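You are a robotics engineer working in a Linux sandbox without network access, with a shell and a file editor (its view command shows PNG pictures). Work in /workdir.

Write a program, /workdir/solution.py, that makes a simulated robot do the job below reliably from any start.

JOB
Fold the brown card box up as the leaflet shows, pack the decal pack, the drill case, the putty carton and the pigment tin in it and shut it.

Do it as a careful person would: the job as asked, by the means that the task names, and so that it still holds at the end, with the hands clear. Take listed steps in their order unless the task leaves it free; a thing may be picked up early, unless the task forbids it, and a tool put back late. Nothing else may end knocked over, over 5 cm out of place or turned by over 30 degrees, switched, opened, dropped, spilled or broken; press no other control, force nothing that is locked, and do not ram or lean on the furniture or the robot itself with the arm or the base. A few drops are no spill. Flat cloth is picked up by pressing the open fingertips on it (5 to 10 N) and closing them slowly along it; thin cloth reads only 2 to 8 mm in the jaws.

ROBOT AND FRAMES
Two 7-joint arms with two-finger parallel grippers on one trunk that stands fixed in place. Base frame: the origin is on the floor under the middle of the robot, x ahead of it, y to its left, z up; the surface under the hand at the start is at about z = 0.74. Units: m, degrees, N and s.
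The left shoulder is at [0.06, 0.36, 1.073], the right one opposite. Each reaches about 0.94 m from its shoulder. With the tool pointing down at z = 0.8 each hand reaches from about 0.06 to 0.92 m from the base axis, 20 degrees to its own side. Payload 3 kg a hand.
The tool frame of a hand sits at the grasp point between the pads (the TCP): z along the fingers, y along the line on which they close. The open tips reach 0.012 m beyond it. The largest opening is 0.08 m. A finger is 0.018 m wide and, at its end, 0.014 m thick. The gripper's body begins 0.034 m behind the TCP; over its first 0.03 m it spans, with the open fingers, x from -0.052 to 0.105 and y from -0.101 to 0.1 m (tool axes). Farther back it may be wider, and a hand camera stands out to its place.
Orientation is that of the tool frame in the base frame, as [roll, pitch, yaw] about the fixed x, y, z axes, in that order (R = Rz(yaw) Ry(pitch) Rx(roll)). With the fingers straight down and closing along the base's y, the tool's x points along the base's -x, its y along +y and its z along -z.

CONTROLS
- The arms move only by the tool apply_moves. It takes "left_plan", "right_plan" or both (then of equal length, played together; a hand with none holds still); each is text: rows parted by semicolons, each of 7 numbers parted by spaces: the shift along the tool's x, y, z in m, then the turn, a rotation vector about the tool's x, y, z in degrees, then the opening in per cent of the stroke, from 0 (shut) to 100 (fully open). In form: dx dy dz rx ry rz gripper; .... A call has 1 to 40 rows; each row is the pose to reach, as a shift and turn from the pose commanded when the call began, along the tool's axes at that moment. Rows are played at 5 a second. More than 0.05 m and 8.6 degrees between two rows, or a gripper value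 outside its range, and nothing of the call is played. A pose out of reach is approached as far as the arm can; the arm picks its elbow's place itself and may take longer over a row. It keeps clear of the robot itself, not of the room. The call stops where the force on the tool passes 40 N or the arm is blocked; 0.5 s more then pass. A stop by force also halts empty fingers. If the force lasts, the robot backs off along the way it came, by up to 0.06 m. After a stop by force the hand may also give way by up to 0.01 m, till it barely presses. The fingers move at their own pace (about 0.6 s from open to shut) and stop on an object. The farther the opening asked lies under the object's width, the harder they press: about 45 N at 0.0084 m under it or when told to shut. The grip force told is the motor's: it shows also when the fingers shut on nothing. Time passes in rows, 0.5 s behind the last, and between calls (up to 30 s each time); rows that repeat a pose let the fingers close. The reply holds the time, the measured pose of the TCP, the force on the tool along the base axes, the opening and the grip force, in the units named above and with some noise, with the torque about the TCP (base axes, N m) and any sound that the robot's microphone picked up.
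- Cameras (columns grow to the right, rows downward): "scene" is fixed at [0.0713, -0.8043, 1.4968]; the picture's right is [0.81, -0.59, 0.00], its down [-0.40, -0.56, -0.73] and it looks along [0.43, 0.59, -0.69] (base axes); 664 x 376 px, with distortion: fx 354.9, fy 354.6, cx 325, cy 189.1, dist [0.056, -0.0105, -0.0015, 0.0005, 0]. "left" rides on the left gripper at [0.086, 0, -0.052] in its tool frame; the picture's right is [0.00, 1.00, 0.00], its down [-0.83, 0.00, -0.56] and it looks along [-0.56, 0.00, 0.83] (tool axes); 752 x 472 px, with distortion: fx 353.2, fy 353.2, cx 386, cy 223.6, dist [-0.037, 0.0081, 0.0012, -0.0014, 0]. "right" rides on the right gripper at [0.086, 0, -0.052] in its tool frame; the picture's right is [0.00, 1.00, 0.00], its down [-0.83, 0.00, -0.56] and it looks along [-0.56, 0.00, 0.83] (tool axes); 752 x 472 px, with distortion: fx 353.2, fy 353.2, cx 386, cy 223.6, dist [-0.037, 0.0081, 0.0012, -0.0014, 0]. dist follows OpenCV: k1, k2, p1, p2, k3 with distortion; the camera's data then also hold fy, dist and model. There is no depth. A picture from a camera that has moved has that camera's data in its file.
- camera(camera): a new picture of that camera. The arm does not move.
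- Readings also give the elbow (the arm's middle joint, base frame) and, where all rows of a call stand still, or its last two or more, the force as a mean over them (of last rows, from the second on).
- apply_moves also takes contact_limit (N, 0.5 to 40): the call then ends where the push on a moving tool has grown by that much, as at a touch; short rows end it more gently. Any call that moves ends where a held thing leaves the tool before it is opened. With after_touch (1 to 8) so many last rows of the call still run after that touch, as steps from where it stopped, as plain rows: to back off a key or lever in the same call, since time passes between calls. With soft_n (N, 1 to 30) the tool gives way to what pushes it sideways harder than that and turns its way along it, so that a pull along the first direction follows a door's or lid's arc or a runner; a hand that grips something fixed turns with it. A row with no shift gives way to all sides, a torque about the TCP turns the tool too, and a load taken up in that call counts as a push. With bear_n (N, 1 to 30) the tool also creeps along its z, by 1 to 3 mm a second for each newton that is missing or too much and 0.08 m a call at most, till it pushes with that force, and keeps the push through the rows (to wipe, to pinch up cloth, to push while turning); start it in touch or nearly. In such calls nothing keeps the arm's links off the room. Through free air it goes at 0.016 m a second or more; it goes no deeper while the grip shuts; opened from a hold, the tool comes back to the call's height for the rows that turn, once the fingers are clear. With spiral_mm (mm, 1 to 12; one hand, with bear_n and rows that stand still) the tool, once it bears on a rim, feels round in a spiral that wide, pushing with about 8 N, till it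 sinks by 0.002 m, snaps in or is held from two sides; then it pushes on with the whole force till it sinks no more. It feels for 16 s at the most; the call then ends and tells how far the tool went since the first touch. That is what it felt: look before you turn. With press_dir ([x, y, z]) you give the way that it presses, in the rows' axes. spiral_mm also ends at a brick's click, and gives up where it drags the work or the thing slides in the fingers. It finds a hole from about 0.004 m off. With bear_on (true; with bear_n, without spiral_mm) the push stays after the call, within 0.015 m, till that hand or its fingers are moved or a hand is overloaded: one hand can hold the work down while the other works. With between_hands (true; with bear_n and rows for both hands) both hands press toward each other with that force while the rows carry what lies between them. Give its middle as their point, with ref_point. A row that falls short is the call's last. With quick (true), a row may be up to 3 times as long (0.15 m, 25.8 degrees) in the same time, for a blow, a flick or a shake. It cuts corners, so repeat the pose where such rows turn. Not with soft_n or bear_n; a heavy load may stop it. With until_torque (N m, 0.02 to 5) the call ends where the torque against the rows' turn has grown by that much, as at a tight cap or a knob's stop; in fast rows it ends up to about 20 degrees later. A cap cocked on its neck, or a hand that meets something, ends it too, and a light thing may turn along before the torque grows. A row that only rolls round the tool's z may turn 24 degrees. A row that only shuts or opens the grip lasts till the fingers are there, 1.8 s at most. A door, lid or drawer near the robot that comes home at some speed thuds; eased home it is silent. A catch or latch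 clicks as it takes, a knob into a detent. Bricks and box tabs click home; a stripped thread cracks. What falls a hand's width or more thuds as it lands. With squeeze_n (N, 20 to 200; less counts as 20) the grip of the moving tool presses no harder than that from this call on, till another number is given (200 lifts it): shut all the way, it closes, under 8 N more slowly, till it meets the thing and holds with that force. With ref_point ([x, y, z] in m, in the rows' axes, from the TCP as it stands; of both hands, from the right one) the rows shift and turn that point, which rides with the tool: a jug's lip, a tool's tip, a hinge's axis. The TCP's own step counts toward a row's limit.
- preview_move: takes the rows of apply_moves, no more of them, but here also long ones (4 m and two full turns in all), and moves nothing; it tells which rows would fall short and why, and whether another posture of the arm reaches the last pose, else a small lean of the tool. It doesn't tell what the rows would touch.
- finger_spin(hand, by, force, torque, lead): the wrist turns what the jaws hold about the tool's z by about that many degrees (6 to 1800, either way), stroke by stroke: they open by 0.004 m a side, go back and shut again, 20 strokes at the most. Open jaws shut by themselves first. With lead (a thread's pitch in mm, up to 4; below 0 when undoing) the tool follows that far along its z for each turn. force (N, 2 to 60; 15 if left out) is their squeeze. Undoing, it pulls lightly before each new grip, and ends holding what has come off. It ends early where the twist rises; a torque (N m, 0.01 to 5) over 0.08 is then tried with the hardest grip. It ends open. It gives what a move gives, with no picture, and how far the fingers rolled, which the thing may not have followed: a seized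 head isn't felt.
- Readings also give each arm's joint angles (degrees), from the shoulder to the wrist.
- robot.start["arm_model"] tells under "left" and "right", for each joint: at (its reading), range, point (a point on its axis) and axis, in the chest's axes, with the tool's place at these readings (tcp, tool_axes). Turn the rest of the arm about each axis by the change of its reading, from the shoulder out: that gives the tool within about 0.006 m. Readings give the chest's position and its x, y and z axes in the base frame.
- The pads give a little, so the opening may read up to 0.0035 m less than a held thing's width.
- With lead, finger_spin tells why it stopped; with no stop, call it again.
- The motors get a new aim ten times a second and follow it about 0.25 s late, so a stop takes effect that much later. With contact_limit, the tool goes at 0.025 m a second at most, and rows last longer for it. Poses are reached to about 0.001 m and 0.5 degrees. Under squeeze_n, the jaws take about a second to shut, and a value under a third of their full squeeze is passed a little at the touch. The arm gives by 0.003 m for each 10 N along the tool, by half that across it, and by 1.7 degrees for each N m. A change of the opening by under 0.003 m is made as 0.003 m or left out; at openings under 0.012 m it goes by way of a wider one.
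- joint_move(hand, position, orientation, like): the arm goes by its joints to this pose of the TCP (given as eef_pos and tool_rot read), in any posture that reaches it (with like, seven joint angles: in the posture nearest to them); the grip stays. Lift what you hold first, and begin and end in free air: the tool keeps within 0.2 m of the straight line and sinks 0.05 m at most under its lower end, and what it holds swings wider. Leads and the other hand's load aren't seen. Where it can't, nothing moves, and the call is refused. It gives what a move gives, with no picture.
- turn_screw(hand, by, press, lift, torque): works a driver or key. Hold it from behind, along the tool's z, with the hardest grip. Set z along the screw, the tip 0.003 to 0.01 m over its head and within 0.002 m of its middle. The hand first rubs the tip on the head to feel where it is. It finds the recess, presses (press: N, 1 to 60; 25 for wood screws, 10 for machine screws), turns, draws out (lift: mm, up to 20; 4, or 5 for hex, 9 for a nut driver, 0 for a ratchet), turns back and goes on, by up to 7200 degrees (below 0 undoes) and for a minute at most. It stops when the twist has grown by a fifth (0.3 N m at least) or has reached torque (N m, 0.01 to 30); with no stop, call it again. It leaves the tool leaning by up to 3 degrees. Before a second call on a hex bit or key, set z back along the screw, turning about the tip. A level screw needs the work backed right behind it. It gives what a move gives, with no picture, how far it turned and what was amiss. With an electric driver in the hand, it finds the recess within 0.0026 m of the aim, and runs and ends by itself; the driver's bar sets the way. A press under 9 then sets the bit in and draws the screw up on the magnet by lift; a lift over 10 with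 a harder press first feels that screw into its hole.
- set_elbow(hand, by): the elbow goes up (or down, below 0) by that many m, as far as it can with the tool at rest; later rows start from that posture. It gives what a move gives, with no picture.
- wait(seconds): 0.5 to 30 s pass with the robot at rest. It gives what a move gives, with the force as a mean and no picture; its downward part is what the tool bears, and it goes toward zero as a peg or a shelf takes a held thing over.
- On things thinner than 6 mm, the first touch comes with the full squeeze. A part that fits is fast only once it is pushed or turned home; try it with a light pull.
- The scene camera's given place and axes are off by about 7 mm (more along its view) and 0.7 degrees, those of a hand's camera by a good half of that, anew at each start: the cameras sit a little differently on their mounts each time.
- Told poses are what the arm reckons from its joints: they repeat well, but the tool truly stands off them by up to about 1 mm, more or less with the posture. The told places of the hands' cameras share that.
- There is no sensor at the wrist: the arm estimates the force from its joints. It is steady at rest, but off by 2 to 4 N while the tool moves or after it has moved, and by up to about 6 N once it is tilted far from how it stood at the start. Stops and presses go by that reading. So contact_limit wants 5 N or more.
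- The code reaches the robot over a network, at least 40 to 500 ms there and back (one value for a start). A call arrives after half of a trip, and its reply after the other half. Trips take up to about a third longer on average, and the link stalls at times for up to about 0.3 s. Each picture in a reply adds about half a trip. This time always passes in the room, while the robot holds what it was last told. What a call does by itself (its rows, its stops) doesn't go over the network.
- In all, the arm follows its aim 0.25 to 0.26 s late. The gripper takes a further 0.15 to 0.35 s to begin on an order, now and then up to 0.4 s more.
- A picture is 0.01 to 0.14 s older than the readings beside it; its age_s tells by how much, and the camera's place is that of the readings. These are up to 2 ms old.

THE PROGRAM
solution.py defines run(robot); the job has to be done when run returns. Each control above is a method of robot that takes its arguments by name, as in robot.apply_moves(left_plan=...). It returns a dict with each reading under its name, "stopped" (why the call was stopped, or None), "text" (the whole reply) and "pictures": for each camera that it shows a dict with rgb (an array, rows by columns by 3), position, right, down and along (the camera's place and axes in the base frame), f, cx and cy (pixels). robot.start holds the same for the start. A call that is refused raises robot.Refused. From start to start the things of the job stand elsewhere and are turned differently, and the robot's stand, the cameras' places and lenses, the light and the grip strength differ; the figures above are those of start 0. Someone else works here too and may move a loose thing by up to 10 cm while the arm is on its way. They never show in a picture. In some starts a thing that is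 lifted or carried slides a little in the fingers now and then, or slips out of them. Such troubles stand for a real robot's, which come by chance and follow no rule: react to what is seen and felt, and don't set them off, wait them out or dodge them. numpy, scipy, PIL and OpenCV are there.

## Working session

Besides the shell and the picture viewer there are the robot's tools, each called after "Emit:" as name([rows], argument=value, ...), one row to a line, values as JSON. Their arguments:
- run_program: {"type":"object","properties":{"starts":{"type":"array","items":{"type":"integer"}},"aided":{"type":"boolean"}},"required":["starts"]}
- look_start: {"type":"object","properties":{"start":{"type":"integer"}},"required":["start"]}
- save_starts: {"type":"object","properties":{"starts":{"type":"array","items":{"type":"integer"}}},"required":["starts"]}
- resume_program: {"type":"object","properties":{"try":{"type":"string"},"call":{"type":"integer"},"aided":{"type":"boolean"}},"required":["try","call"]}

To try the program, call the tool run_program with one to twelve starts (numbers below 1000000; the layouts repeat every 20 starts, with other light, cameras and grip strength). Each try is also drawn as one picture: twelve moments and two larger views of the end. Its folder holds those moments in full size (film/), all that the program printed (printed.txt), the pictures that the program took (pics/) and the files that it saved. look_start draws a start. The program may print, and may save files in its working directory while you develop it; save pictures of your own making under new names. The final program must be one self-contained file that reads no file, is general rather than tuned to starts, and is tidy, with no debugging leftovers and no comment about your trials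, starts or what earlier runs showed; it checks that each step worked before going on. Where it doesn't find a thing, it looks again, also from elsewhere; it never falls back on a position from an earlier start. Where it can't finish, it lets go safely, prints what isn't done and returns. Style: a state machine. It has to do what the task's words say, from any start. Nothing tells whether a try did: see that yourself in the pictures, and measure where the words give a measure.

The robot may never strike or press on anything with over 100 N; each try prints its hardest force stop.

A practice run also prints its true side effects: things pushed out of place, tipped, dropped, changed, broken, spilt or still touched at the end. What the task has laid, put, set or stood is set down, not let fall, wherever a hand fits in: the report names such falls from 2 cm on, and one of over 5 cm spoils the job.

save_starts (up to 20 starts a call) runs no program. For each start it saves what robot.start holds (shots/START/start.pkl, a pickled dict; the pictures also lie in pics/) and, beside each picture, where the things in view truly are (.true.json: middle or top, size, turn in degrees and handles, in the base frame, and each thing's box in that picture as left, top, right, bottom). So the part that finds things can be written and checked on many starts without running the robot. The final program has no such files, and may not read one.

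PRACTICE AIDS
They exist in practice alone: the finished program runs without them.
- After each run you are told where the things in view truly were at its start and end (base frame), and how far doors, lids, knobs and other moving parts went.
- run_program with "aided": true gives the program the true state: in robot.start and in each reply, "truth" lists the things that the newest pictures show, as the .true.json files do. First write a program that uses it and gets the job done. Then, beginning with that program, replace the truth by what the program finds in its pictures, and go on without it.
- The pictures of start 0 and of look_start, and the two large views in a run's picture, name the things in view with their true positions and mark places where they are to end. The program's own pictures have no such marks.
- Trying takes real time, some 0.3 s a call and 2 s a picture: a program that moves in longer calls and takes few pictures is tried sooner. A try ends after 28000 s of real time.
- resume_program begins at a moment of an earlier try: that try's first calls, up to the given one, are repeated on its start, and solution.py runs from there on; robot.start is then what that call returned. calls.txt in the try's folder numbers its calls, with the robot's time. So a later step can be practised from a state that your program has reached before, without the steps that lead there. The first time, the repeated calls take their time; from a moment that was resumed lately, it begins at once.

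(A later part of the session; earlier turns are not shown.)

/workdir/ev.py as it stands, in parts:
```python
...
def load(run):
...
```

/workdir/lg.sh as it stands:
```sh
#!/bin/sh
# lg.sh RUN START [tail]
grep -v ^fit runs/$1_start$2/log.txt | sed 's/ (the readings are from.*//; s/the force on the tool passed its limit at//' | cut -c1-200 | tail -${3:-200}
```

```bash
cd /workdir && ./lg.sh 073 44 400 | cut -c1-170 | head -150
```

```text
#3 2s survey seen l[-12 -370 460] g80 F[1 0 -5] r[-114 17 460] g80 F[0 0 -1] | box [0.6 2.1 -0.4] 
  sight  dec[-2  2]-0 z8/8 dri[-3  2]-2 z8/8 pig[-2 -1]0 z8/8 put[-2  2]-0 z8/8
#6 15s find_box seen l[69 -122 189] g80 F[-1 0 -1] r[1 188 170] g80 F[0 0 0] | box [1. -0. -0.3] 
#10 21s hold seen l[69 -121 191] g80 F[0 0 0] r[-31 50 6] g80 F[-5 -5 28]
== fold [('side crease', 1)] [ 448 -187  165]
#12 26s lag 0.3 top 2.6 l[153 -54 3] g0 F[3 -1 6] r[-31 50 6] g80 F[-5 -5 32]
#13 29s pushed l[158 -54 1] g0 F[10 1 1]
#14 31s up l[142 -55 37] g0 F[15 -3 7] S+=43 | box [-0.2 0.8 -1. ] 
#15 33s rest l[147 -130 131] g0 F[0 1 -2] S+=17
#18 35s find_box seen l[70 -122 190] g80 F[1 2 -1] r[-2 188 169] g80 F[0 0 0] | box [1. 0.6 -0.4] 
#22 44s hold seen l[40 -70 190] g80 F[-1 1 0] r[1 141 5] g80 F[-6 -2 28]
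== fold [('side wall', 1)] [ 447 -188  165]
#24 51s over l[25 -24 39] g80 F[8 1 2] S+=136 | box [-0.2 1.1 -0.9] 
#25 52s over l[23 -23 37] g80 F[11 1 8] S+=140 eb+=-6 ef+=-6
#26 53s over l[21 -23 35] g80 F[16 -2 13] S+=144 eb+=-13 ef+=-13
#27 54s over l[19 -23 32] g80 F[19 -4 21] S+=147 eb+=-21 ef+=-21
#28 59s held l[17 -23 30] g80 F[13 -1 13] S+=153 eb+=-45 ef+=-45
   >> 30 ['stopped in row 2 (right hand):  40 N
!! a move ended early (stopped in row 2 (right hand):  40 N
#30 62s trouble l[64 -29 92] g80 F[0 1 1] r[2 142 6] g80 F[0 -1 -1] S+=89 eb+=-18 ef+=-18
== back_off [('side wall', 1)] [ 447 -188  165]
#36 70s find_box seen l[42 -71 191] g80 F[-1 0 0] r[-2 189 170] g80 F[0 0 0]
#39 84s handle l[54 -312 229] g80 F[-1 1 -3] r[94 1 27] g3 F[0 1 0] | box [2.1 -0.6 0.1] 
#40 86s slid r[93 1 28] g3 F[-1 0 -2]
#44 90s find_box seen l[-1 -190 170] g80 F[1 1 0] r[-69 121 189] g80 F[0 1 -2]
#49 98s hold seen l[-22 -51 6] g80 F[2 6 29] | box [0.9 0.5 -0.4] 
== fold [('side crease', -1)] [ 403 -169  180]
#51 102s lag -0.3 top 2.6 r[-152 54 3] g0 F[3 -1 7]
#52 105s pushed r[-156 56 1] g0 F[-10 1 -1]
#53 107s up r[-140 56 38] g0 F[-9 2 3] S-=44
#54 110s rest r[-146 130 129] g0 F[-1 0 -1] S-=17
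#57 113s find_box seen l[-3 -186 170] g80 F[0 1 -3] r[-74 123 190] g80 F[-1 0 0]
#61 123s hold seen l[0 -141 5] g80 F[-2 5 21] r[-39 71 191] g80 F[-1 -1 -1]
== fold [('side wall', -1)] [ 401 -165  180]
#63 129s over r[-24 24 39] g80 F[-5 -1 1] S-=135
#64 130s over r[-23 24 37] g80 F[-7 -1 6] S-=138 eb-=-3 ef-=-3
#65 132s over r[-21 24 35] g80 F[-6 -1 13] S-=141 eb-=-8 ef-=-8
#66 133s over r[-20 24 33] g80 F[-5 2 19] S-=145 eb-=-16 ef-=-15
#67 137s held r[-18 24 31] g80 F[-4 2 15] S-=149 eb-=-30 ef-=-30
#72 143s find_box seen l[-2 -189 170] g80 F[1 2 -2] r[-43 71 190] g80 F[0 0 -1] S-=87 eb-=-11 ef-=-11
#77 156s hold seen l[-1 -141 5] g80 F[0 5 31] r[-40 71 190] g80 F[-2 0 -1]
== fold [('back ear', -1)] [ 399 -163  180]
#79 168s pinched r[-87 40 20] g15 F[2 -1 -1] eb-=164
#82 172s fold seen r[-39 70 190] g80 F[0 0 -3] eb-=94
#85 182s handle l[-81 -289 230] g80 F[1 2 -1] r[90 0 27] g3 F[0 -2 1] | box [-0.8 -2.8 -0.2] 
#86 185s slid r[91 -1 28] g3 F[0 0 0]
untwist left [  3   8  36 136   0  30 -42] [ 30   7   8 136   8  30 -48]
#91 190s find_box seen l[2 -188 170] g80 F[1 1 -1] r[41 73 189] g80 F[0 -1 0] | box [0.7 0.6 -0.3] 
#96 198s hold seen l[-1 -140 5] g80 F[0 4 26] r[40 71 191] g80 F[-2 0 1]
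== fold [('back ear', 1)] [ 490 -166  188]
#98 211s pinched r[88 40 20] g15 F[-2 0 -1] eb+=163
untwist right [ 54 -10 -36 149 -21  43 -64] [ 19  -8   0 149 -12  41 -70]
#102 216s fold seen r[40 70 190] g80 F[0 -1 0] eb+=94
#105 221s hold seen l[38 -68 190] g80 F[2 2 -2] r[-2 192 170] g80 F[-1 -1 -1]
#110 228s hold seen l[41 -70 190] g80 F[0 2 -1] r[0 197 5] g79 F[-6 -2 24]
== fold [('front ear', 1)] [ 489 -164  189]
#112 241s pinched l[87 -40 20] g15 F[1 1 1] ef+=162
#115 245s fold seen l[40 -70 190] g80 F[1 0 -2] ef+=94
== fold [('front ear', -1)] [ 489 -164  189]
#117 259s pinched l[-88 -40 20] g15 F[2 0 -1] S-=84 ef-=165
#120 262s fold seen l[-42 -71 190] g80 F[-1 1 -1] ef-=94
  misread ef- 89/94
== fold [('front wall', 0)] [ 488 -165  189]
#122 269s lag 0.3 table 0.9 l[0 -151 3] g80 F[3 -1 9]
#124 273s lifted l[-1 -119 48] g80 F[0 -6 1] r[0 199 5] g79 F[-3 4 23] F=3 T=32 I=18 | box [0.3 2.3 -0.6] 
   >> 125 ['stopped in row 27 (right hand):  40 N
!! a move ended early (stopped in row 27 (right hand):  40 N
#125 279s trouble l[0 -127 19] g7 F[0 2 -2] r[0 200 5] g80 F[-2 -2 2] F=8 T=57 I=10 | box [-0.8 3.5 -0.2] 
== back_off [('front wall', 0)] [ 488 -165  189]
#132 293s find_box seen l[3 -77 191] g80 F[-1 0 -1] r[1 184 170] g80 F[0 1 0] F=0 T=32 I=5 | box [0.8 0.4 -0.2] 
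!! not made ('front wall', 0) 0 {'F': -1, 'T': 35, 'I': 4, 'S-': 85, 'S+': 88}
#137 309s hold seen l[0 -71 189] g80 F[2 2 0] r[0 197 5] g79 F[-6 0 21]
== fold [('front wall', 0)] [ 491 -171  189]
#139 315s lag 0.1 table 1.0 l[0 -149 3] g80 F[0 0 7]
#141 319s lifted l[1 -117 48] g80 F[0 -1 -2] F=4 T=37 B=3 | box [0.6 0. -0.2] 5
#142 325s gripped l[0 -126 20] g3 F[-1 -3 -1] F=7 T=70 I=13 B=-0
   >> 143 ['left hand out of reach, approached as far as the arm can: row 6 (row 6: the arm would meet the other arm; short by 0.004 m and 2.0']
!! a move ended early (out of reach)
#143 327s trouble l[1 -88 63] g3 F[0 -4 -2] F=64 T=49 I=6
== back_off [('front wall', 0)] [ 491 -171  189]
#150 340s find_box seen l[-1 -70 190] g80 F[1 0 -2] r[-2 190 170] g80 F[0 0 0] F=28 T=36
  misread T 31/36
!! not made ('front wall', 0) 0 {'F': 30, 'T': 31, 'I': 5, 'S-': 85, 'S+': 88}
#155 356s hold seen r[-1 196 5] g79 F[-5 -3 23]
== fold [('front wall', 0)] [ 489 -172  188]
#157 362s lag 0.9 table 0.7 l[0 -152 2] g80 F[1 0 11] F=1 T=34 I=4
#159 366s lifted l[0 -119 46] g80 F[0 0 -2] F=14
   >> 160 ['stopped in row 26 (right hand):  40 N
!! a move ended early (stopped in row 26 (right hand):  40 N
#160 371s trouble l[-1 -126 20] g9 F[2 1 0] r[0 199 5] g80 F[-2 1 1] T=49 I=8 | box [-0.4 4.4 -0.3] 
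== back_off [('front wall', 0)] [ 489 -172  188]
#167 385s find_box seen l[2 -75 191] g80 F[-1 -1 0] r[1 185 171] g80 F[-1 -1 -1] F=19 T=36 I=5 | box [0.9 0.5 -0.2] 
  misread T 32/36
!! not made ('front wall', 0) 0 {'F': 21, 'T': 32, 'I': 5, 'S-': 85, 'S+': 87}
#171 399s hold seen l[0 -70 189] g80 F[-1 0 1] r[-1 196 5] g80 F[-5 -3 19]
== fold [('front wall', 0)] [ 491 -177  188]
#173 405s lag -0.1 table 0.9 l[1 -149 3] g80 F[2 1 7] F=2
#175 409s lifted l[1 -117 48] g80 F[0 1 -1] F=15
   >> 176 ['stopped in row 23 (right hand):  40 N
!! a move ended early (stopped in row 23 (right hand):  40 N
#176 414s trouble l[1 -97 22] g48 F[-1 1 0] r[0 197 5] g80 F[1 0 6] T=40 | box [-0.1 19.8 -0. ] 
== back_off [('front wall', 0)] [ 491 -177  188]
#183 427s find_box seen l[2 -91 190] g78 F[0 -1 -1] r[2 169 171] g80 F[-1 0 0] T=36 | box [1.2 -0.5 -0.2] 
!! not made ('front wall', 0) 0 {'F': 17, 'T': 33, 'I': 5, 'S-': 86, 'S+': 87}
#187 440s hold seen l[0 -70 190] g78 F[-1 2 -1] r[0 196 5] g80 F[-3 -1 20]
== fold [('front wall', 0)] [ 495 -197  189]
#189 446s lag -0.5 table 1.1 l[-1 -149 3] g78 F[2 1 11] F=2
#191 450s lifted l[-1 -117 47] g78 F[1 1 -1] F=16
   >> 192 ['stopped in row 25 (right hand):  40 N
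!! a move ended early (stopped in row 25 (right hand):  40 N
#192 455s trouble l[-3 -116 19] g16 F[-1 -2 0] r[0 198 5] g80 F[-2 -2 2] F=13 T=43 | box [-0.6 17. -0.4] 
== back_off [('front wall', 0)] [ 495 -197  189]
#199 469s find_box seen l[1 -87 191] g80 F[-1 1 -1] r[0 172 170] g80 F[-1 -1 0] F=16 T=36 | box [0.8 -0. -0.2] 
!! not made ('front wall', 0) 0 {'F': 17, 'T': 33, 'I': 5, 'S-': 86, 'S+': 88}
#204 482s hold seen l[1 -70 190] g80 F[0 0 -1] r[0 196 5] g80 F[-3 -4 21]
== fold [('front wall', 0)] [ 499 -214  188]
#206 488s lag 0.6 table 0.8 l[0 -151 2] g80 F[-1 0 9] F=1
#208 492s lifted l[0 -118 47] g80 F[0 -1 -1] F=14
#209 499s gripped l[0 -126 20] g9 F[0 3 0] r[0 199 5] g80 F[-3 5 20] T=49 I=8 | box [0.6 5.2 -0.3] 
!! the inner wall is not in the fingers
#209 499s trouble
== back_off [('front wall', 0)] [ 499 -214  188]
#216 512s find_box seen l[-1 -75 190] g80 F[0 1 -2] r[-1 185 170] g80 F[-1 0 0] F=18 T=36 I=5 | box [0.6 0.2 -0.2] 
  misread T 31/36
!! not made ('front wall', 0) 0 {'F': 20, 'T': 31, 'I': 7, 'S-': 85, 'S+': 90}
#220 527s hold seen l[0 -70 190] g80 F[0 0 0] r[0 197 5] g80 F[-3 -2 18]
== fold [('front wall', 0)] [ 499 -219  188]
#222 533s lag 0.2 table 1.1 l[-1 -150 3] g80 F[1 -1 10] F=2
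#224 537s lifted l[-1 -117 48] g80 F[0 0 -1] F=15
#225 543s gripped l[-1 -124 19] g9 F[0 6 1] r[2 199 5] g80 F[-1 2 17] F=12 T=48 I=9 | box [1. 7.1 -0.2] 
!! the inner wall is not in the fingers
#225 543s trouble
== back_off [('front wall', 0)] [ 499 -219  188]
#232 557s find_box seen l[-1 -77 191] g80 F[-1 1 0] r[0 184 170] g80 F[-1 -1 0] F=18 T=36 I=5 | box [0.8 0.5 -0.3] 
  misread T 30/36
!! not made ('front wall', 0) 0 {'F': 20, 'T': 30, 'I': 8, 'S-': 85, 'S+': 88}
== leave [('front wall', 0)] [ 499 -226  188]
```

```bash
cd /workdir && ls runs/073_start44 runs/073_start44/film | head -40; sed -n 120,128p runs/073_start44/calls.txt | cut -c1-250; python3 - <<'E'
import pickle,numpy as np
v=pickle.load(open('runs/073_start44/views.pkl','rb'))
for i,p in enumerate(v):
    s=p['state']
    print(i,p['tag'][:30],p['cam'][0],'L',np.int32(s['left_joint angles']),np.int32(1000*np.array(s['left_elbow'])),'R',np.int32(s['right_joint angles']),np.int32(1000*np.array(s['right_elbow']))) if p['cam']=='left' and i<48 else 0
E
```

```text
runs/073_start44:
calls.txt
film
film.png
log.txt
pics
printed.txt
solution.py
views.pkl

runs/073_start44/film:
00_0s.png
01_33s.png
02_64s.png
03_84s.png
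04_107s.png
05_137s.png
06_187s.png
07_237s.png
08_305s.png
09_371s.png
10_469s.png
11_558s.png
120 262.3 s camera
121 267.8 s apply_moves
122 269.2 s apply_moves
123 270.1 s apply_moves
124 273.1 s apply_moves
125 279.1 s apply_moves
126 282.1 s apply_moves
127 284.6 s apply_moves
128 287.5 s apply_moves
0 0  l L [ 14  -7   5 134   0  53  18] [  94  343 1397] R [  8 -20   6 142   2  58  13] [  22 -356 1397]
2 2 survey [('side crease', 1)] l L [ 13  20   4  68   9 123  20] [ 241  311 1340] R [  7  17   4  73   6 122  14] [ 231 -330 1349]
4 5 find_box [('side crease', 1) l L [ 28  12  23 123 -14  51 -43] [ 169  263 1366] R [  8 -21 -14 166   5  33 -84] [  21 -386 1395]
6 10 hold [('side crease', 1)] l L [ 28  12  23 123 -15  51 -42] [ 169  264 1366] R [  29   23  -12  143   91   24 -145] [ 243 -274 1330]
7 17 find_box [('side crease', 1 l L [ 26  12  25 123 -14  51 -43] [ 170  265 1366] R [ 10 -21 -16 167   3  32 -83] [  21 -390 1396]
9 22 hold [('side wall', 1)] l L [ 32  21  23 110 -17  56 -39] [ 199  232 1340] R [  32   20  -20  152   88   19 -148] [ 229 -286 1341]
10 35 find_box [('side wall', 1)] l L [ 31  21  24 110 -18  56 -39] [ 200  236 1340] R [  9 -22 -16 167   3  32 -83] [  19 -389 1396]
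12 43 find_box [('side crease', - l L [ 14   1  29 144  10  29 -55] [ 126  300 1387] R [  5  -8   6 149 -10  41 -70] [  93 -348 1398]
15 56 find_box [('side crease', - l L [ 13   1  30 144  10  29 -54] [ 125  301 1387] R [  4  -8   8 149 -10  41 -70] [  94 -346 1398]
18 71 find_box [('side wall', -1) l L [  8   0  35 145  11  29 -55] [ 120  302 1389] R [  8 -11  12 152  -7  42 -64] [  73 -340 1399]
22 90 find_box [('back ear', 1)] l L [ 30   7   8 136   8  30 -48] [ 156  288 1377] R [ 31  -9 -14 150 -15  41 -69] [  94 -362 1398]
26 104 hold [('front ear', 1)] l L [ 51  20   0 108  -4  57 -26] [ 178  211 1339] R [  13    0  -14  143   12   38 -110] [ 142 -361 1388]
28 110 hold [('front ear', 1)] l L [ 51  20   0 108  -4  57 -26] [ 178  211 1339] R [   5   26   -4  137   43   24 -139] [ 274 -348 1318]
29 115 fold [('front ear', 1)] l L [ 39  21  13 109 -10  57 -22] [ 193  225 1339] R [   5   26   -4  137   43   24 -139] [ 275 -347 1319]
30 120 fold [('front ear', -1)] l L [ 42  27   3  98  -7  61 -31] [ 218  207 1314] R [   5   26   -4  137   43   24 -139] [ 275 -347 1319]
31 131 find_box [('front wall', 0 l L [ 48  23   0 104  -4  59 -29] [ 194  208 1328] R [   9    0  -10  143   13   38 -110] [ 140 -361 1389]
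33 137 hold [('front wall', 0)] l L [ 48  25   0 102  -5  59 -29] [ 197  202 1324] R [   3   26   -4  136   41   24 -139] [ 276 -351 1318]
34 149 find_box [('front wall', 0 l L [ 52  25  -4 102  -2  59 -30] [ 191  197 1325] R [   7    0   -9  142   12   39 -111] [ 144 -363 1389]
36 155 hold [('front wall', 0)] l L [ 52  25  -4 102  -2  59 -30] [ 191  197 1325] R [   2   26   -3  136   42   24 -139] [ 276 -354 1318]
37 166 find_box [('front wall', 0 l L [ 56  24  -8 102   0  59 -31] [ 184  194 1325] R [   7    0   -9  143   12   39 -110] [ 141 -363 1388]
39 171 hold [('front wall', 0)] l L [ 56  26  -8 100  -1  60 -31] [ 187  189 1320] R [   1   26   -3  136   41   24 -139] [ 276 -357 1317]
40 182 find_box [('front wall', 0 l L [ 58  25  -9 101   0  59 -32] [ 182  188 1321] R [   6    0   -8  143   12   39 -111] [ 143 -364 1389]
42 187 hold [('front wall', 0)] l L [ 58  29  -9  96   0  62 -31] [ 191  176 1309] R [   0   27   -3  135   39   25 -139] [ 278 -367 1316]
43 198 find_box [('front wall', 0 l L [ 60  29 -12  95   2  62 -32] [ 185  172 1309] R [   4    1   -9  141   12   39 -113] [ 148 -366 1386]
45 204 hold [('front wall', 0)] l L [ 60  31 -11  92   2  62 -32] [ 190  164 1298] R [  -2   27   -4  134   38   26 -140] [ 280 -375 1314]
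46 215 find_box [('front wall', 0 l L [ 61  32 -12  91   3  64 -33] [ 190  161 1297] R [   2    1   -9  140   12   40 -115] [ 151 -370 1386]
```

View /workdir/runs/073_start44/film.png

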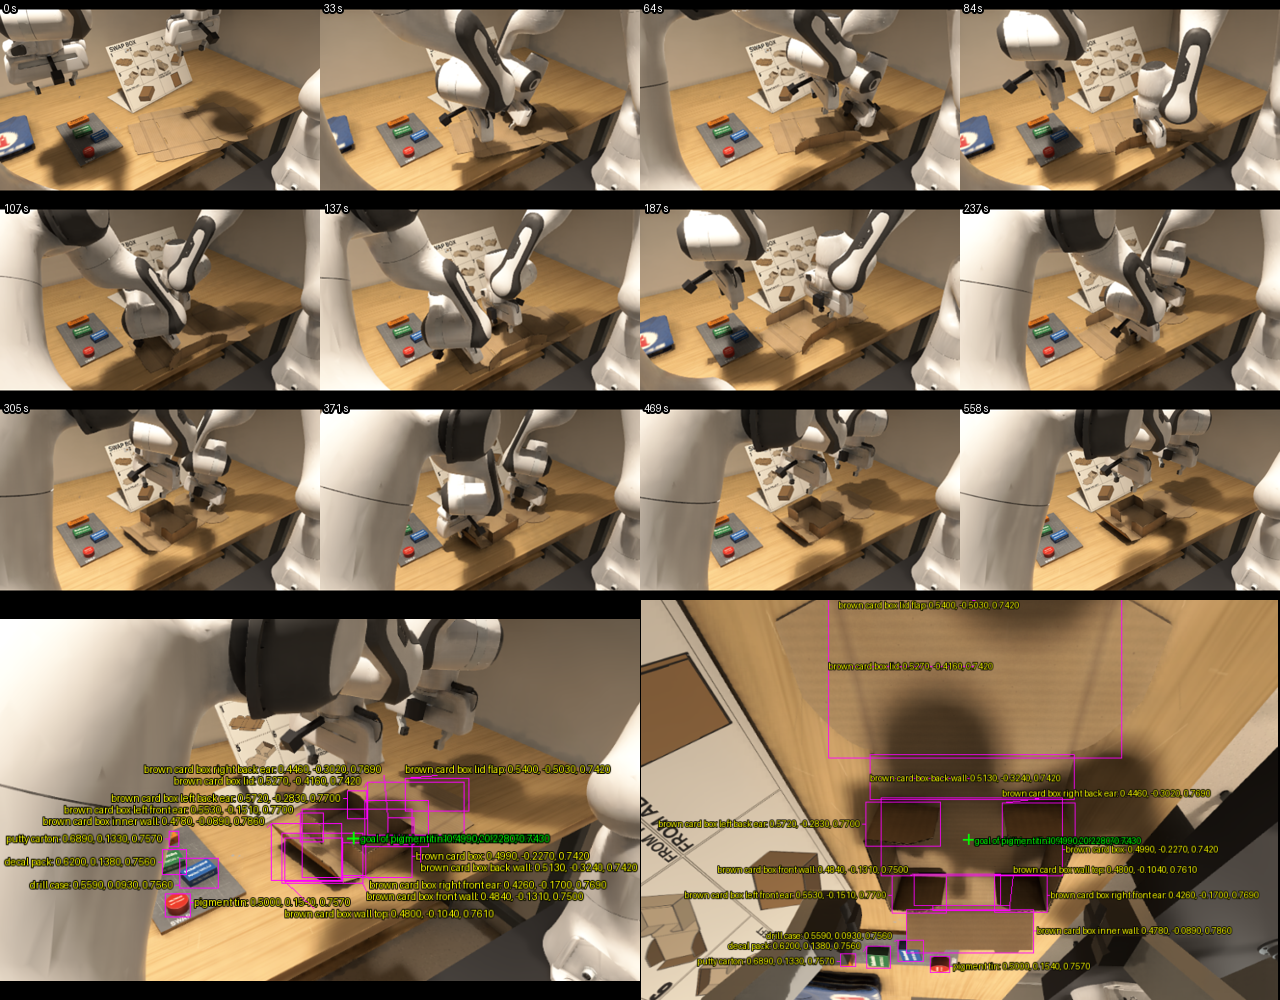

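```bash
cd /workdir && python3 - <<'E'
import pickle,numpy as np
d=pickle.load(open('shots/4/start.pkl','rb')); m=d['arm_model']['right']
print([ (j['range']) for j in (m['joints'] if 'joints' in m else m.values()) if isinstance(j,dict)] or m)
E
./lg.sh 073 42 600 | grep -B4 -A3 '!!' | cut -c1-175
```

```text
{'at': [6.42, -5.29, 5.31, 133.93, 0.63, 51.36, 11.29], 'range': [[-164.0, 164.0], [-99.0, 99.0], [-164.0, 164.0], [6.0, 174.0], [-164.0, 164.0], [-33.0, 179.0], [-209.0, 119.0]], 'point': [[0.06, -0.36, 0.0], [0.06, -0.36, 0.0], [0.031, -0.3633, 0.3147], [0.1115, -0.3465, 0.3222], [0.4558, -0.2767, 0.1467], [0.4558, -0.2767, 0.1467], [0.5421, -0.2594, 0.0397]], 'axis': [[0.0, 0.0, 1.0], [-0.1119, 0.9937, 0.0], [-0.0916, -0.0103, 0.9957], [-0.2029, 0.9792, -0.0085], [0.7656, 0.1532, -0.6248], [-0.1962, 0.9806, 0.0], [-0.0004, -0.0001, -1.0]], 'slides': [False, False, False, False, False, False, False], 'tcp': [0.542, -0.2594, -0.0603], 'tool_axes': [[-1.0, -0.0005, 0.0004], [-0.0005, 1.0, -0.0001], [-0.0004, -0.0001, -1.0]]}
== fold [('front wall', 0)] [ 496 -136  183]
#121 308s lag 0.7 table 0.8 l[0 -150 2] g80 F[1 3 10]
#123 313s lifted l[0 -119 47] g80 F[2 -5 3] r[1 199 5] g80 F[-1 5 21] T=29 I=21 | box [3. 3.4 0. ] 
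   >> 124 ['stopped in row 23 (left hand):  40 N
!! a move ended early (stopped in row 23 (left hand):  40 N
#124 318s trouble l[-1 -90 40] g66 F[0 3 1] r[0 200 6] g80 F[0 -2 4] F=4 T=35 I=9 B=2 L=2 | box [1.4 31.6 -0. ] 4
== back_off [('front wall', 0)] [ 496 -136  183]
#130 330s find_box !!LOST l[0 -70 191] g80 F[-1 2 -1] r[-1 190 170] g80 F[1 -1 0] F=1 T=30 B=-0
  misread T 0/30 I 0/8
#130 330s find_box seen | box [1.5 1. -0.2] 
  misread T 36/30
#133 362s find_box seen l[0 -69 190] g80 F[0 2 1] r[0 190 171] g80 F[1 -2 0]
  misread T 36/30
!! not made ('front wall', 0) 0 {'F': -1, 'T': 36, 'I': 5, 'S-': 83, 'S+': 85}
#137 379s hold seen l[0 -72 190] g80 F[0 2 2] r[0 197 6] g80 F[-3 -5 20]
== fold [('front wall', 0)] [ 499 -165  183]
#139 386s lag 0.5 table 0.7 l[0 -150 2] g80 F[3 2 11]
--
#158 451s tray l[0 -68 35] g9 F[0 0 1]
#161 456s grip seen l[0 -68 35] g9 F[0 1 2] r[-1 250 160] g80 F[1 -2 -1]
== fold [('wing', 1)] [ 519 -209  182]
   >> 163 ['right hand out of reach, approached as far as the arm can: row 3 (row 3: joint 1, 3 at its end (1 is at the shoulder); short by 0.']
!! a move ended early (out of reach)
#163 462s trouble l[-1 -72 36] g9 F[0 1 1] r[81 215 9] g80 F[1 0 -1] w+=11 | box [1.2 -1.1 0.3] 3
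== back_off [('wing', 1)] [ 519 -209  182]
   >> 164 ['right hand out of reach, approached as far as the arm can: row 6 (row 6: joint 1, 3 at its end (1 is at the shoulder); short by 0.']
   >> 166 ['right hand out of reach, approached as far as the arm can: row 6 (row 6: joint 1, 3 at its end (1 is at the shoulder); short by 0.']
untwist right [ 126   -4 -137  141  -19   35  -88] [  5   3 -16 141 -12  33 -93]
#170 479s find_box seen l[10 -72 190] g80 F[1 3 0] r[33 247 161] g80 F[0 -2 0] w+=1 | box [2.3 0.9 0. ] 
!! not made ('wing', 1) 2 {'w+': 2}
#171 488s tray l[0 -68 36] g9 F[1 2 1] I=101
#173 490s grip seen r[0 250 160] g80 F[0 -2 0]
== fold [('wing', 1)] [ 534 -211  186]
--
#181 513s fold seen r[1 251 160] g80 F[2 -2 -2] | box [2.4 0.9 -0. ] 
#184 518s grip seen l[0 -68 36] g9 F[-1 2 2] r[1 250 159] g80 F[0 -3 -1]
== fold [('wing', -1)] [ 524 -189  180]
   >> 187 ['stopped in row 4 (right hand):  40 N
!! a move ended early (stopped in row 4 (right hand):  40 N
#187 526s trouble r[-78 216 5] g66 F[1 -1 0] w-=44 | box [0.6 0.1 0.3] 
== back_off [('wing', -1)] [ 524 -189  180]
#193 538s find_box seen l[1 -69 190] g80 F[1 2 -1] r[2 250 159] g78 F[1 -2 0] w+=100 w-=19 | box [2. 0.8 -0.1] 
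!! not made ('wing', -1) 2 {'w-': 18}
#194 548s tray l[0 -69 36] g9 F[3 3 1]
#196 549s grip seen r[1 251 161] g78 F[0 -3 -1]
== fold [('wing', -1)] [ 525 -188  180]
--
== pick [('pigment tin', 0)] [ 525 -188  180]
  sight  pig[-2  2]0 z8/8
#251 686s taken l[-8 -334 19] g37 F[0 2 2]
   >> 253 ['heard: thud', 'stopped in row 9 (left hand): the held thing left the tool; the commanded pose is now the measured one']
!! a move ended early (stopped in row 9 (left hand): the held thing left the tool)
#253 691s trouble l[27 -61 121] g17 F[0 -1 0]
== back_off [('pigment tin', 0)] [ 525 -188  180]
#256 693s find_box seen l[0 -61 190] g80 F[-2 1 1] r[-1 353 125] g80 F[0 -2 0]
== pick [('pigment tin', 0)] [ 525 -188  180]
  sight  pig[1 3]0 z0/0
  sight  dec[ 4 -8]-1 z3/3 dri[2 3]-0 z3/3 pig[-1  3]0 z0/0
#263 708s taken l[9 -121 10] g0 F[1 1 3]
!! nothing of the right width is in the fingers
#263 708s trouble
== back_off [('pigment tin', 0)] [ 525 -188  180]
#268 717s find_box seen l[-1 -60 190] g80 F[1 1 1]
--
#309 806s find_box seen l[-2 -53 190] g80 F[1 1 1] r[-4 360 126] g80 F[0 -2 0] | box [0.8 1.6 -0.3] 
== shut [('lid press', 0)] [ 523 -181  180]
#310 816s pressed l[1 -41 51] g50 F[2 2 5] fl=85
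#314 820s find_box seen l[-1 -60 190] g80 F[-1 1 0] r[0 352 125] g80 F[1 -2 -1] | box [-0.5 1.4 -0.4] 
!! not made ('lid press', 0) 2 {'B': 83, 'L': 93}
== shut [('lid press', 0)] [ 522 -181  180]
#315 827s pressed l[-1 -42 52] g50 F[-1 2 7]
#319 830s find_box seen l[-1 -59 190] g80 F[0 1 -2]
!! not made ('lid press', 0) 2 {'B': 83, 'L': 93}
== shut [('lid press', 0)] [ 522 -181  180]
#320 837s pressed l[0 -42 52] g50 F[1 0 7] I=103
#324 840s find_box seen l[1 -61 190] g80 F[-1 2 -1]
```

```bash
cd /workdir && ./lg.sh 073 42 600 | sed -n '/fold \[(.inner wall/,$p' | cut -c1-150 | grep -v '^#.* find_box seen l\[[-0-9 ]*\] g80 F\[[-0-9 ]*\]\( r.*\]\)\?$' | sed -n '1,14p;34,110p'; python3 - <<'E'
import pickle,numpy as np
v=pickle.load(open('runs/073_start42/views.pkl','rb'))
for i,p in enumerate(v):
    s=p['state']
    if p['cam']=='right' and 36<i<64: print(i,p['tag'][:30],'R',np.int32(s['right_joint angles']),np.int32(1000*np.array(s['right_elbow'])))
E
```

```text
== fold [('inner wall', 0)] [ 499 -168  182]
#149 426s down l[1 -60 16] g42 F[0 5 5] S-=90 ef+=92 ef-=92 F=90 T=98 I=48
#150 429s shut l[-1 -67 17] g9 F[-1 2 7] r[1 197 5] g80 F[1 2 20] ef+=90 ef-=90 T=71 I=109 B=-0 | box [1.1 2. -0.3] 
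#151 432s more l[-1 -68 17] g9 F[1 0 14]
#152 433s more l[-1 -67 16] g9 F[3 -3 20] T=74 I=107
#153 435s more T=78 I=102
   >> 154 ['heard: click, click']
#154 436s more l[-1 -67 15] g9 F[4 -4 24] T=80
#157 443s fold seen l[3 -71 191] g80 F[0 1 -2] I=99 | box [2.7 1.4 0. ] 
  misread I 79/99
#158 451s tray l[0 -68 35] g9 F[0 0 1]
#161 456s grip seen l[0 -68 35] g9 F[0 1 2] r[-1 250 160] g80 F[1 -2 -1]
== fold [('wing', 1)] [ 519 -209  182]
   >> 163 ['right hand out of reach, approached as far as the arm can: row 3 (row 3: joint 1, 3 at its end (1 is at the shoulder); short by 0.']
== back_off [('wing', -1)] [ 524 -189  180]
#193 538s find_box seen l[1 -69 190] g80 F[1 2 -1] r[2 250 159] g78 F[1 -2 0] w+=100 w-=19 | box [2. 0.8 -0.1] 
!! not made ('wing', -1) 2 {'w-': 18}
#194 548s tray l[0 -69 36] g9 F[3 3 1]
#196 549s grip seen r[1 251 161] g78 F[0 -3 -1]
== fold [('wing', -1)] [ 525 -188  180]
#200 565s held r[-48 215 6] g26 F[-2 -2 13] I=103 w-=172
#203 569s fold seen l[1 -68 36] g9 F[-1 3 2] r[0 249 160] g80 F[1 -1 -1]
== fold [('flap', 0)] [ 525 -188  180]
#206 581s held l[0 -70 36] g9 F[0 -4 2] r[0 233 17] g44 F[1 3 0] T=76 w-=100 fl=103 | box [1.9 -1.7 0.3] 
#209 587s fold seen l[-1 -68 36] g9 F[1 3 1] r[3 251 160] g78 F[1 -1 0] fl=52 | box [1.9 1.8 -0.5] 
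== fold [('back wall', 0)] [ 525 -188  181]
#215 606s held l[-1 -70 36] g9 F[1 -4 2] r[-1 75 66] g30 F[1 4 1] eb+=96 I=105 B=91 L=10 | box [1.1 -1.2 -0.7] 
#220 616s find_box seen l[0 -61 190] g80 F[1 2 1] r[-3 351 125] g80 F[1 -2 1] L=0 | box [2.2 0.8 -0.2] 
== pick [('decal pack', 0)] [ 525 -189  180]
  sight  dec[-2 -3]0 z8/8 dri[-2 -3]0 z8/8 pig[-3  1]0 z8/8 put[-2 -4]1 z8/8
#225 630s taken l[35 -449 16] g39 F[1 2 2] eb+=93 B=42
#228 636s put seen l[-41 -9 129] g39 F[1 2 1] | box [2.2 3.4 0.1] 
#230 641s set l[-40 -11 12] g39 F[-1 3 5] | box [2. 0.8 -0. ] 
#233 647s put seen l[0 -60 191] g80 F[-1 3 0]
  sight  dec[ 3 -0]-0 z3/3
== pick [('drill case', 0)] [ 526 -189  180]
  sight  dri[-2 -3]-0 z8/8 pig[-3  1]0 z8/8
#238 659s taken l[-32 -416 17] g35 F[1 2 2]
#241 664s put seen l[42 -10 129] g35 F[0 1 1] | box [1.8 3.5 0.1] 
#243 670s set l[42 -13 12] g35 F[0 1 2] | box [2.2 0.8 0. ] 
#246 676s put seen l[0 -59 190] g80 F[1 3 1]
  sight  dec[2 0]-1 z3/3 dri[ 2 -0]-1 z3/3
== pick [('pigment tin', 0)] [ 525 -188  180]
  sight  pig[-2  2]0 z8/8
#251 686s taken l[-8 -334 19] g37 F[0 2 2]
   >> 253 ['heard: thud', 'stopped in row 9 (left hand): the held thing left the tool; the commanded pose is now the measured one']
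!! a move ended early (stopped in row 9 (left hand): the held thing left the tool)
#253 691s trouble l[27 -61 121] g17 F[0 -1 0]
== back_off [('pigment tin', 0)] [ 525 -188  180]
== pick [('pigment tin', 0)] [ 525 -188  180]
  sight  pig[1 3]0 z0/0
  sight  dec[ 4 -8]-1 z3/3 dri[2 3]-0 z3/3 pig[-1  3]0 z0/0
#263 708s taken l[9 -121 10] g0 F[1 1 3]
!! nothing of the right width is in the fingers
#263 708s trouble
== back_off [('pigment tin', 0)] [ 525 -188  180]
== pick [('pigment tin', 0)] [ 525 -189  180]
  sight  dec[ 4 -9]-1 z3/3 dri[3 3]-0 z3/3 pig[3 1]0 z0/0
  sight  dec[  3 -10]1 z3/3 dri[-2 -3]0 z3/3 pig[3 1]0 z0/0
#275 729s taken l[-56 -127 11] g37 F[-1 1 4]
#278 734s put seen l[40 38 130] g37 F[0 1 0] | box [3.1 2.5 0.6] 
#280 740s set l[39 36 13] g37 F[1 2 5] | box [2. 0.9 -0.1] 
#283 744s put seen l[-1 -60 190] g80 F[1 4 1]
  sight  dec[2 0]0 z3/3 dri[-2  1]0 z3/3 pig[1 2]0 z3/3
== pick [('putty carton', 0)] [ 525 -188  180]
  sight  put[-2 -3]-0 z8/8
#288 756s taken l[74 -505 19] g25 F[1 1 4]
#291 763s put seen l[-14 46 131] g25 F[0 0 0] | box [2.8 3.7 -0.2] 
#293 768s set l[-14 43 14] g25 F[0 3 1] | box [2.1 1.2 -0.1] 
#296 774s put seen l[1 -60 190] g80 F[1 3 1]
  sight  dec[ 3 -1]-0 z3/3 dri[-2  1]0 z3/3 pig[-1  2]0 z3/3 put[2 0]1 z3/3
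== shut [('lid', 0)] [ 525 -189  180]
#297 779s steady l[-1 -71 54] g50 F[3 0 12] r[0 248 70] g80 F[0 -3 0]
#298 783s 132 r[0 61 77] g80 F[0 -1 1] B=91 L=40
#300 788s 150 l[0 -130 150] g50 F[0 2 -1] r[0 45 59] g80 F[1 -2 1] L=59 | box [2.5 -2.1 -0.1] 
#301 791s bent l[-1 -56 94] g50 F[1 -4 4] r[0 47 59] g80 F[1 1 -1] eb+=91 eb-=90 B=84 L=67 fl=97 | box [2.3 -0. -0.1] 
#302 793s lowered l[-1 -64 65] g50 F[2 -1 4] r[-2 43 54] g80 F[0 1 3] L=77
#305 801s shut l[-1 -121 110] g50 F[1 3 1] r[-1 34 43] g80 F[1 -1 3] B=89 L=93 fl=88 | box [2.9 -4.1 0.2] 
#309 806s find_box seen l[-2 -53 190] g80 F[1 1 1] r[-4 360 126] g80 F[0 -2 0] | box [0.8 1.6 -0.3] 
== shut [('lid press', 0)] [ 523 -181  180]
#310 816s pressed l[1 -41 51] g50 F[2 2 5] fl=85
#314 820s find_box seen l[-1 -60 190] g80 F[-1 1 0] r[0 352 125] g80 F[1 -2 -1] | box [-0.5 1.4 -0.4] 
!! not made ('lid press', 0) 2 {'B': 83, 'L': 93}
== shut [('lid press', 0)] [ 522 -181  180]
#315 827s pressed l[-1 -42 52] g50 F[-1 2 7]
!! not made ('lid press', 0) 2 {'B': 83, 'L': 93}
== shut [('lid press', 0)] [ 522 -181  180]
#320 837s pressed l[0 -42 52] g50 F[1 0 7] I=103
== leave [] [ 522 -182  180]
38 161 grip [('wing', 1)] R [ 10   3 -21 141 -11  33 -93] [ 161 -371 1382]
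40 170 find_box [('wing', 1)] R [  5   3 -16 141 -12  33 -93] [ 160 -373 1384]
41 173 grip [('wing', 1)] R [  5   8 -15 135  -9  34 -98] [ 185 -369 1375]
42 181 fold [('wing', 1)] R [ -3   7  -6 135 -11  35 -97] [ 183 -376 1374]
43 184 grip [('wing', -1)] R [ -1   2  -6 143 -13  34 -86] [ 152 -372 1385]
45 193 find_box [('wing', -1)] R [ -5   2  -3 143 -14  34 -86] [ 153 -373 1385]
46 196 grip [('wing', -1)] R [ -4   2  -3 142 -13  34 -87] [ 154 -373 1386]
47 203 fold [('wing', -1)] R [ -2   2  -5 142 -13  34 -86] [ 154 -372 1384]
48 209 fold [('flap', 0)] R [ 11   2 -19 142 -13  34 -87] [ 155 -367 1385]
50 220 find_box [('back wall', 0) R [ -8  28 -27 114  48  79 -64] [ 268 -428 1315]
59 256 find_box [('pigment tin',  R [ -8  28 -27 115  47  79 -64] [ 266 -430 1316]
63 268 find_box [('pigment tin',  R [ -8  28 -27 115  47  78 -63] [ 265 -429 1318]
```

```bash
cd /workdir && grep -A22 'def front_wall' src_072/c_fold.py | head -16; grep -h -E ' (lifted|gripped|rolled) ' runs/07[0-3]_*/log.txt | cut -c1-150
```

```text
    def front_wall(self):
        """Lifts the inner wall, grips it, swings the front wall up by it and rolls it over once."""
        at, way = self.pad((0, -71.5), (0, -1), (1, 0)), self.front
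        clear = self.feel_table("left", at, 119)
        self.move(left=[at(103, clear, step=2.8)] + [at(s, clear + z) for s, z in ((102.5, 2.5), (101.7, 8), (100, 16), (97, 25), (92.5, 35))])
        self.note('lifted')
        self.move(left=[at(115, 34, step=15), at(115, 5, step=15), at(114, clear + 0.5, step=2.5), at(103, clear + 0.5, step=6)]
                  + [at(*p) for p in ((101.5, 8), (99, 18), (95, 29), (88.5, 41), (80, 53), (68, 62), (56, 64))]
                  + [at(57, 45, step=10), at(61, 21, step=10)]
                  + [way(63, 20, gap, 0, gap / 2) for gap in (64, 48, 32, 16)] + [way(55.5, 19, 0, rest=3)])
        self.note('gripped')
        if not 1.0 < self.arms.gap("left") < 6:
            raise Trouble("the inner wall is not in the fingers")
        arc = [way(56.5 * cos(a + 6) - 10.5 * sin(a / 2), 1.5 + 56.5 * sin(a + 6) + 10.5 * cos(a / 2), 0, -a / 2)
               for a in (8, 18, 30, 42, 54, 64)]
        self.move(left=arc)
#241 510s lifted l[-1 -127 37] g80 F[0 -12 4] r[0 200 5] g80 F[0 8 24] T=22 I=18 | box [-0.4 3.1 -0.2] 
#257 544s lifted l[1 -124 37] g80 F[-1 -2 0] F=2 T=34 B=2 | box [-0.1 0. -0. ] 4
#258 550s gripped l[0 -126 19] g3 F[-1 -3 2] F=4 T=72 I=13 B=-0
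#261 560s rolled l[1 -18 54] g50 F[2 0 11] S-=89 F=88 T=87
#135 346s lifted l[-1 -129 38] g80 F[1 -10 3] r[0 198 5] g80 F[-2 3 26] T=20 I=17 | box [-0. 2. -0.] 
#136 352s gripped l[0 -125 20] g2 F[-2 4 0] F=6 T=65
#139 363s rolled l[0 -21 57] g50 F[4 -5 19] S-=87 ef+=100 ef-=99 F=91 T=78 I=14
#121 235s lifted l[-1 -127 38] g80 F[-1 -12 4] r[0 199 5] g80 F[-3 5 20] T=21 I=17 | box [0.6 2. -0. ] 
#122 241s gripped l[0 -124 21] g3 F[-1 3 1] F=4 T=70
#125 250s rolled l[0 -18 55] g50 F[0 -2 14] S+=89 S-=89 F=91 T=87 I=10
#117 274s lifted l[-1 -129 38] g80 F[0 -11 2] r[0 199 5] g80 F[-2 4 19] F=3 T=18 I=15 | box [-0.6 3.1 -0.2] 
#118 280s gripped l[1 -124 20] g3 F[1 7 0] F=7 T=64 I=18
#121 290s rolled l[0 -21 55] g50 F[3 -2 14] F=91 T=87 I=11
#112 237s lifted l[0 -127 38] g80 F[-1 -10 5] r[1 199 5] g80 F[-1 6 23] T=22 I=16 | box [0.3 3. -0.2] 
#113 243s gripped l[0 -124 20] g3 F[1 6 2] F=5 T=69 I=14
#116 253s rolled l[0 -18 54] g50 F[2 -2 15] F=91 T=89 I=9
#132 262s lifted l[-2 -130 39] g80 F[0 -10 1] r[0 198 5] g80 F[-3 2 20] F=6 T=15 I=14 | box [-0.2 2. -0.2] 
#133 269s gripped l[-1 -128 19] g0 F[0 1 -1] F=1 T=1 I=1
#149 298s lifted l[-1 -128 39] g80 F[2 -10 2] r[1 200 5] g80 F[-4 1 20] F=6 T=16 I=15 | box [-0.5 3. -0.5] 
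#150 304s gripped l[0 -126 19] g9 F[0 0 0] T=53 I=9 | box [-0.7 5. -0.6] 1
#167 335s lifted l[-1 -124 38] g80 F[0 -1 -1] F=2 T=36
#184 370s lifted l[0 -125 38] g80 F[0 -2 -1] F=2 T=36
#185 377s gripped l[0 -126 20] g3 F[-1 3 -1] F=6 T=70 I=14
#120 249s lifted l[-1 -128 39] g80 F[0 -11 2] r[0 200 5] g80 F[-2 4 22] F=3 T=20 I=16 | box [0.1 2. -0.2] 
#121 256s gripped l[1 -124 19] g3 F[0 5 0] F=6 T=68
#124 265s rolled l[0 -20 55] g51 F[2 -4 12] S-=89 F=91 T=88 I=8
#123 313s lifted l[0 -119 47] g80 F[2 -5 3] r[1 199 5] g80 F[-1 5 21] T=29 I=21 | box [3. 3.4 0. ] 
#141 391s lifted l[0 -118 47] g80 F[-1 0 0] F=5 T=39 B=2
#142 397s gripped l[-1 -125 20] g2 F[-1 7 2] r[0 198 6] g80 F[0 -1 20] T=66 I=18 L=0
#145 408s rolled l[0 -19 56] g50 F[2 1 18] S+=88 S-=88 ef-=98 F=91 T=81 I=15
#124 273s lifted l[-1 -119 48] g80 F[0 -6 1] r[0 199 5] g79 F[-3 4 23] F=3 T=32 I=18 | box [0.3 2.3 -0.6] 
#141 319s lifted l[1 -117 48] g80 F[0 -1 -2] F=4 T=37 B=3 | box [0.6 0. -0.2] 5
#142 325s gripped l[0 -126 20] g3 F[-1 -3 -1] F=7 T=70 I=13 B=-0
#159 366s lifted l[0 -119 46] g80 F[0 0 -2] F=14
#175 409s lifted l[1 -117 48] g80 F[0 1 -1] F=15
#191 450s lifted l[-1 -117 47] g78 F[1 1 -1] F=16
#208 492s lifted l[0 -118 47] g80 F[0 -1 -1] F=14
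#209 499s gripped l[0 -126 20] g9 F[0 3 0] r[0 199 5] g80 F[-3 5 20] T=49 I=8 | box [0.6 5.2 -0.3] 
#224 537s lifted l[-1 -117 48] g80 F[0 0 -1] F=15
#225 543s gripped l[-1 -124 19] g9 F[0 6 1] r[2 199 5] g80 F[-1 2 17] F=12 T=48 I=9 | box [1. 7.1 -0.2] 
```

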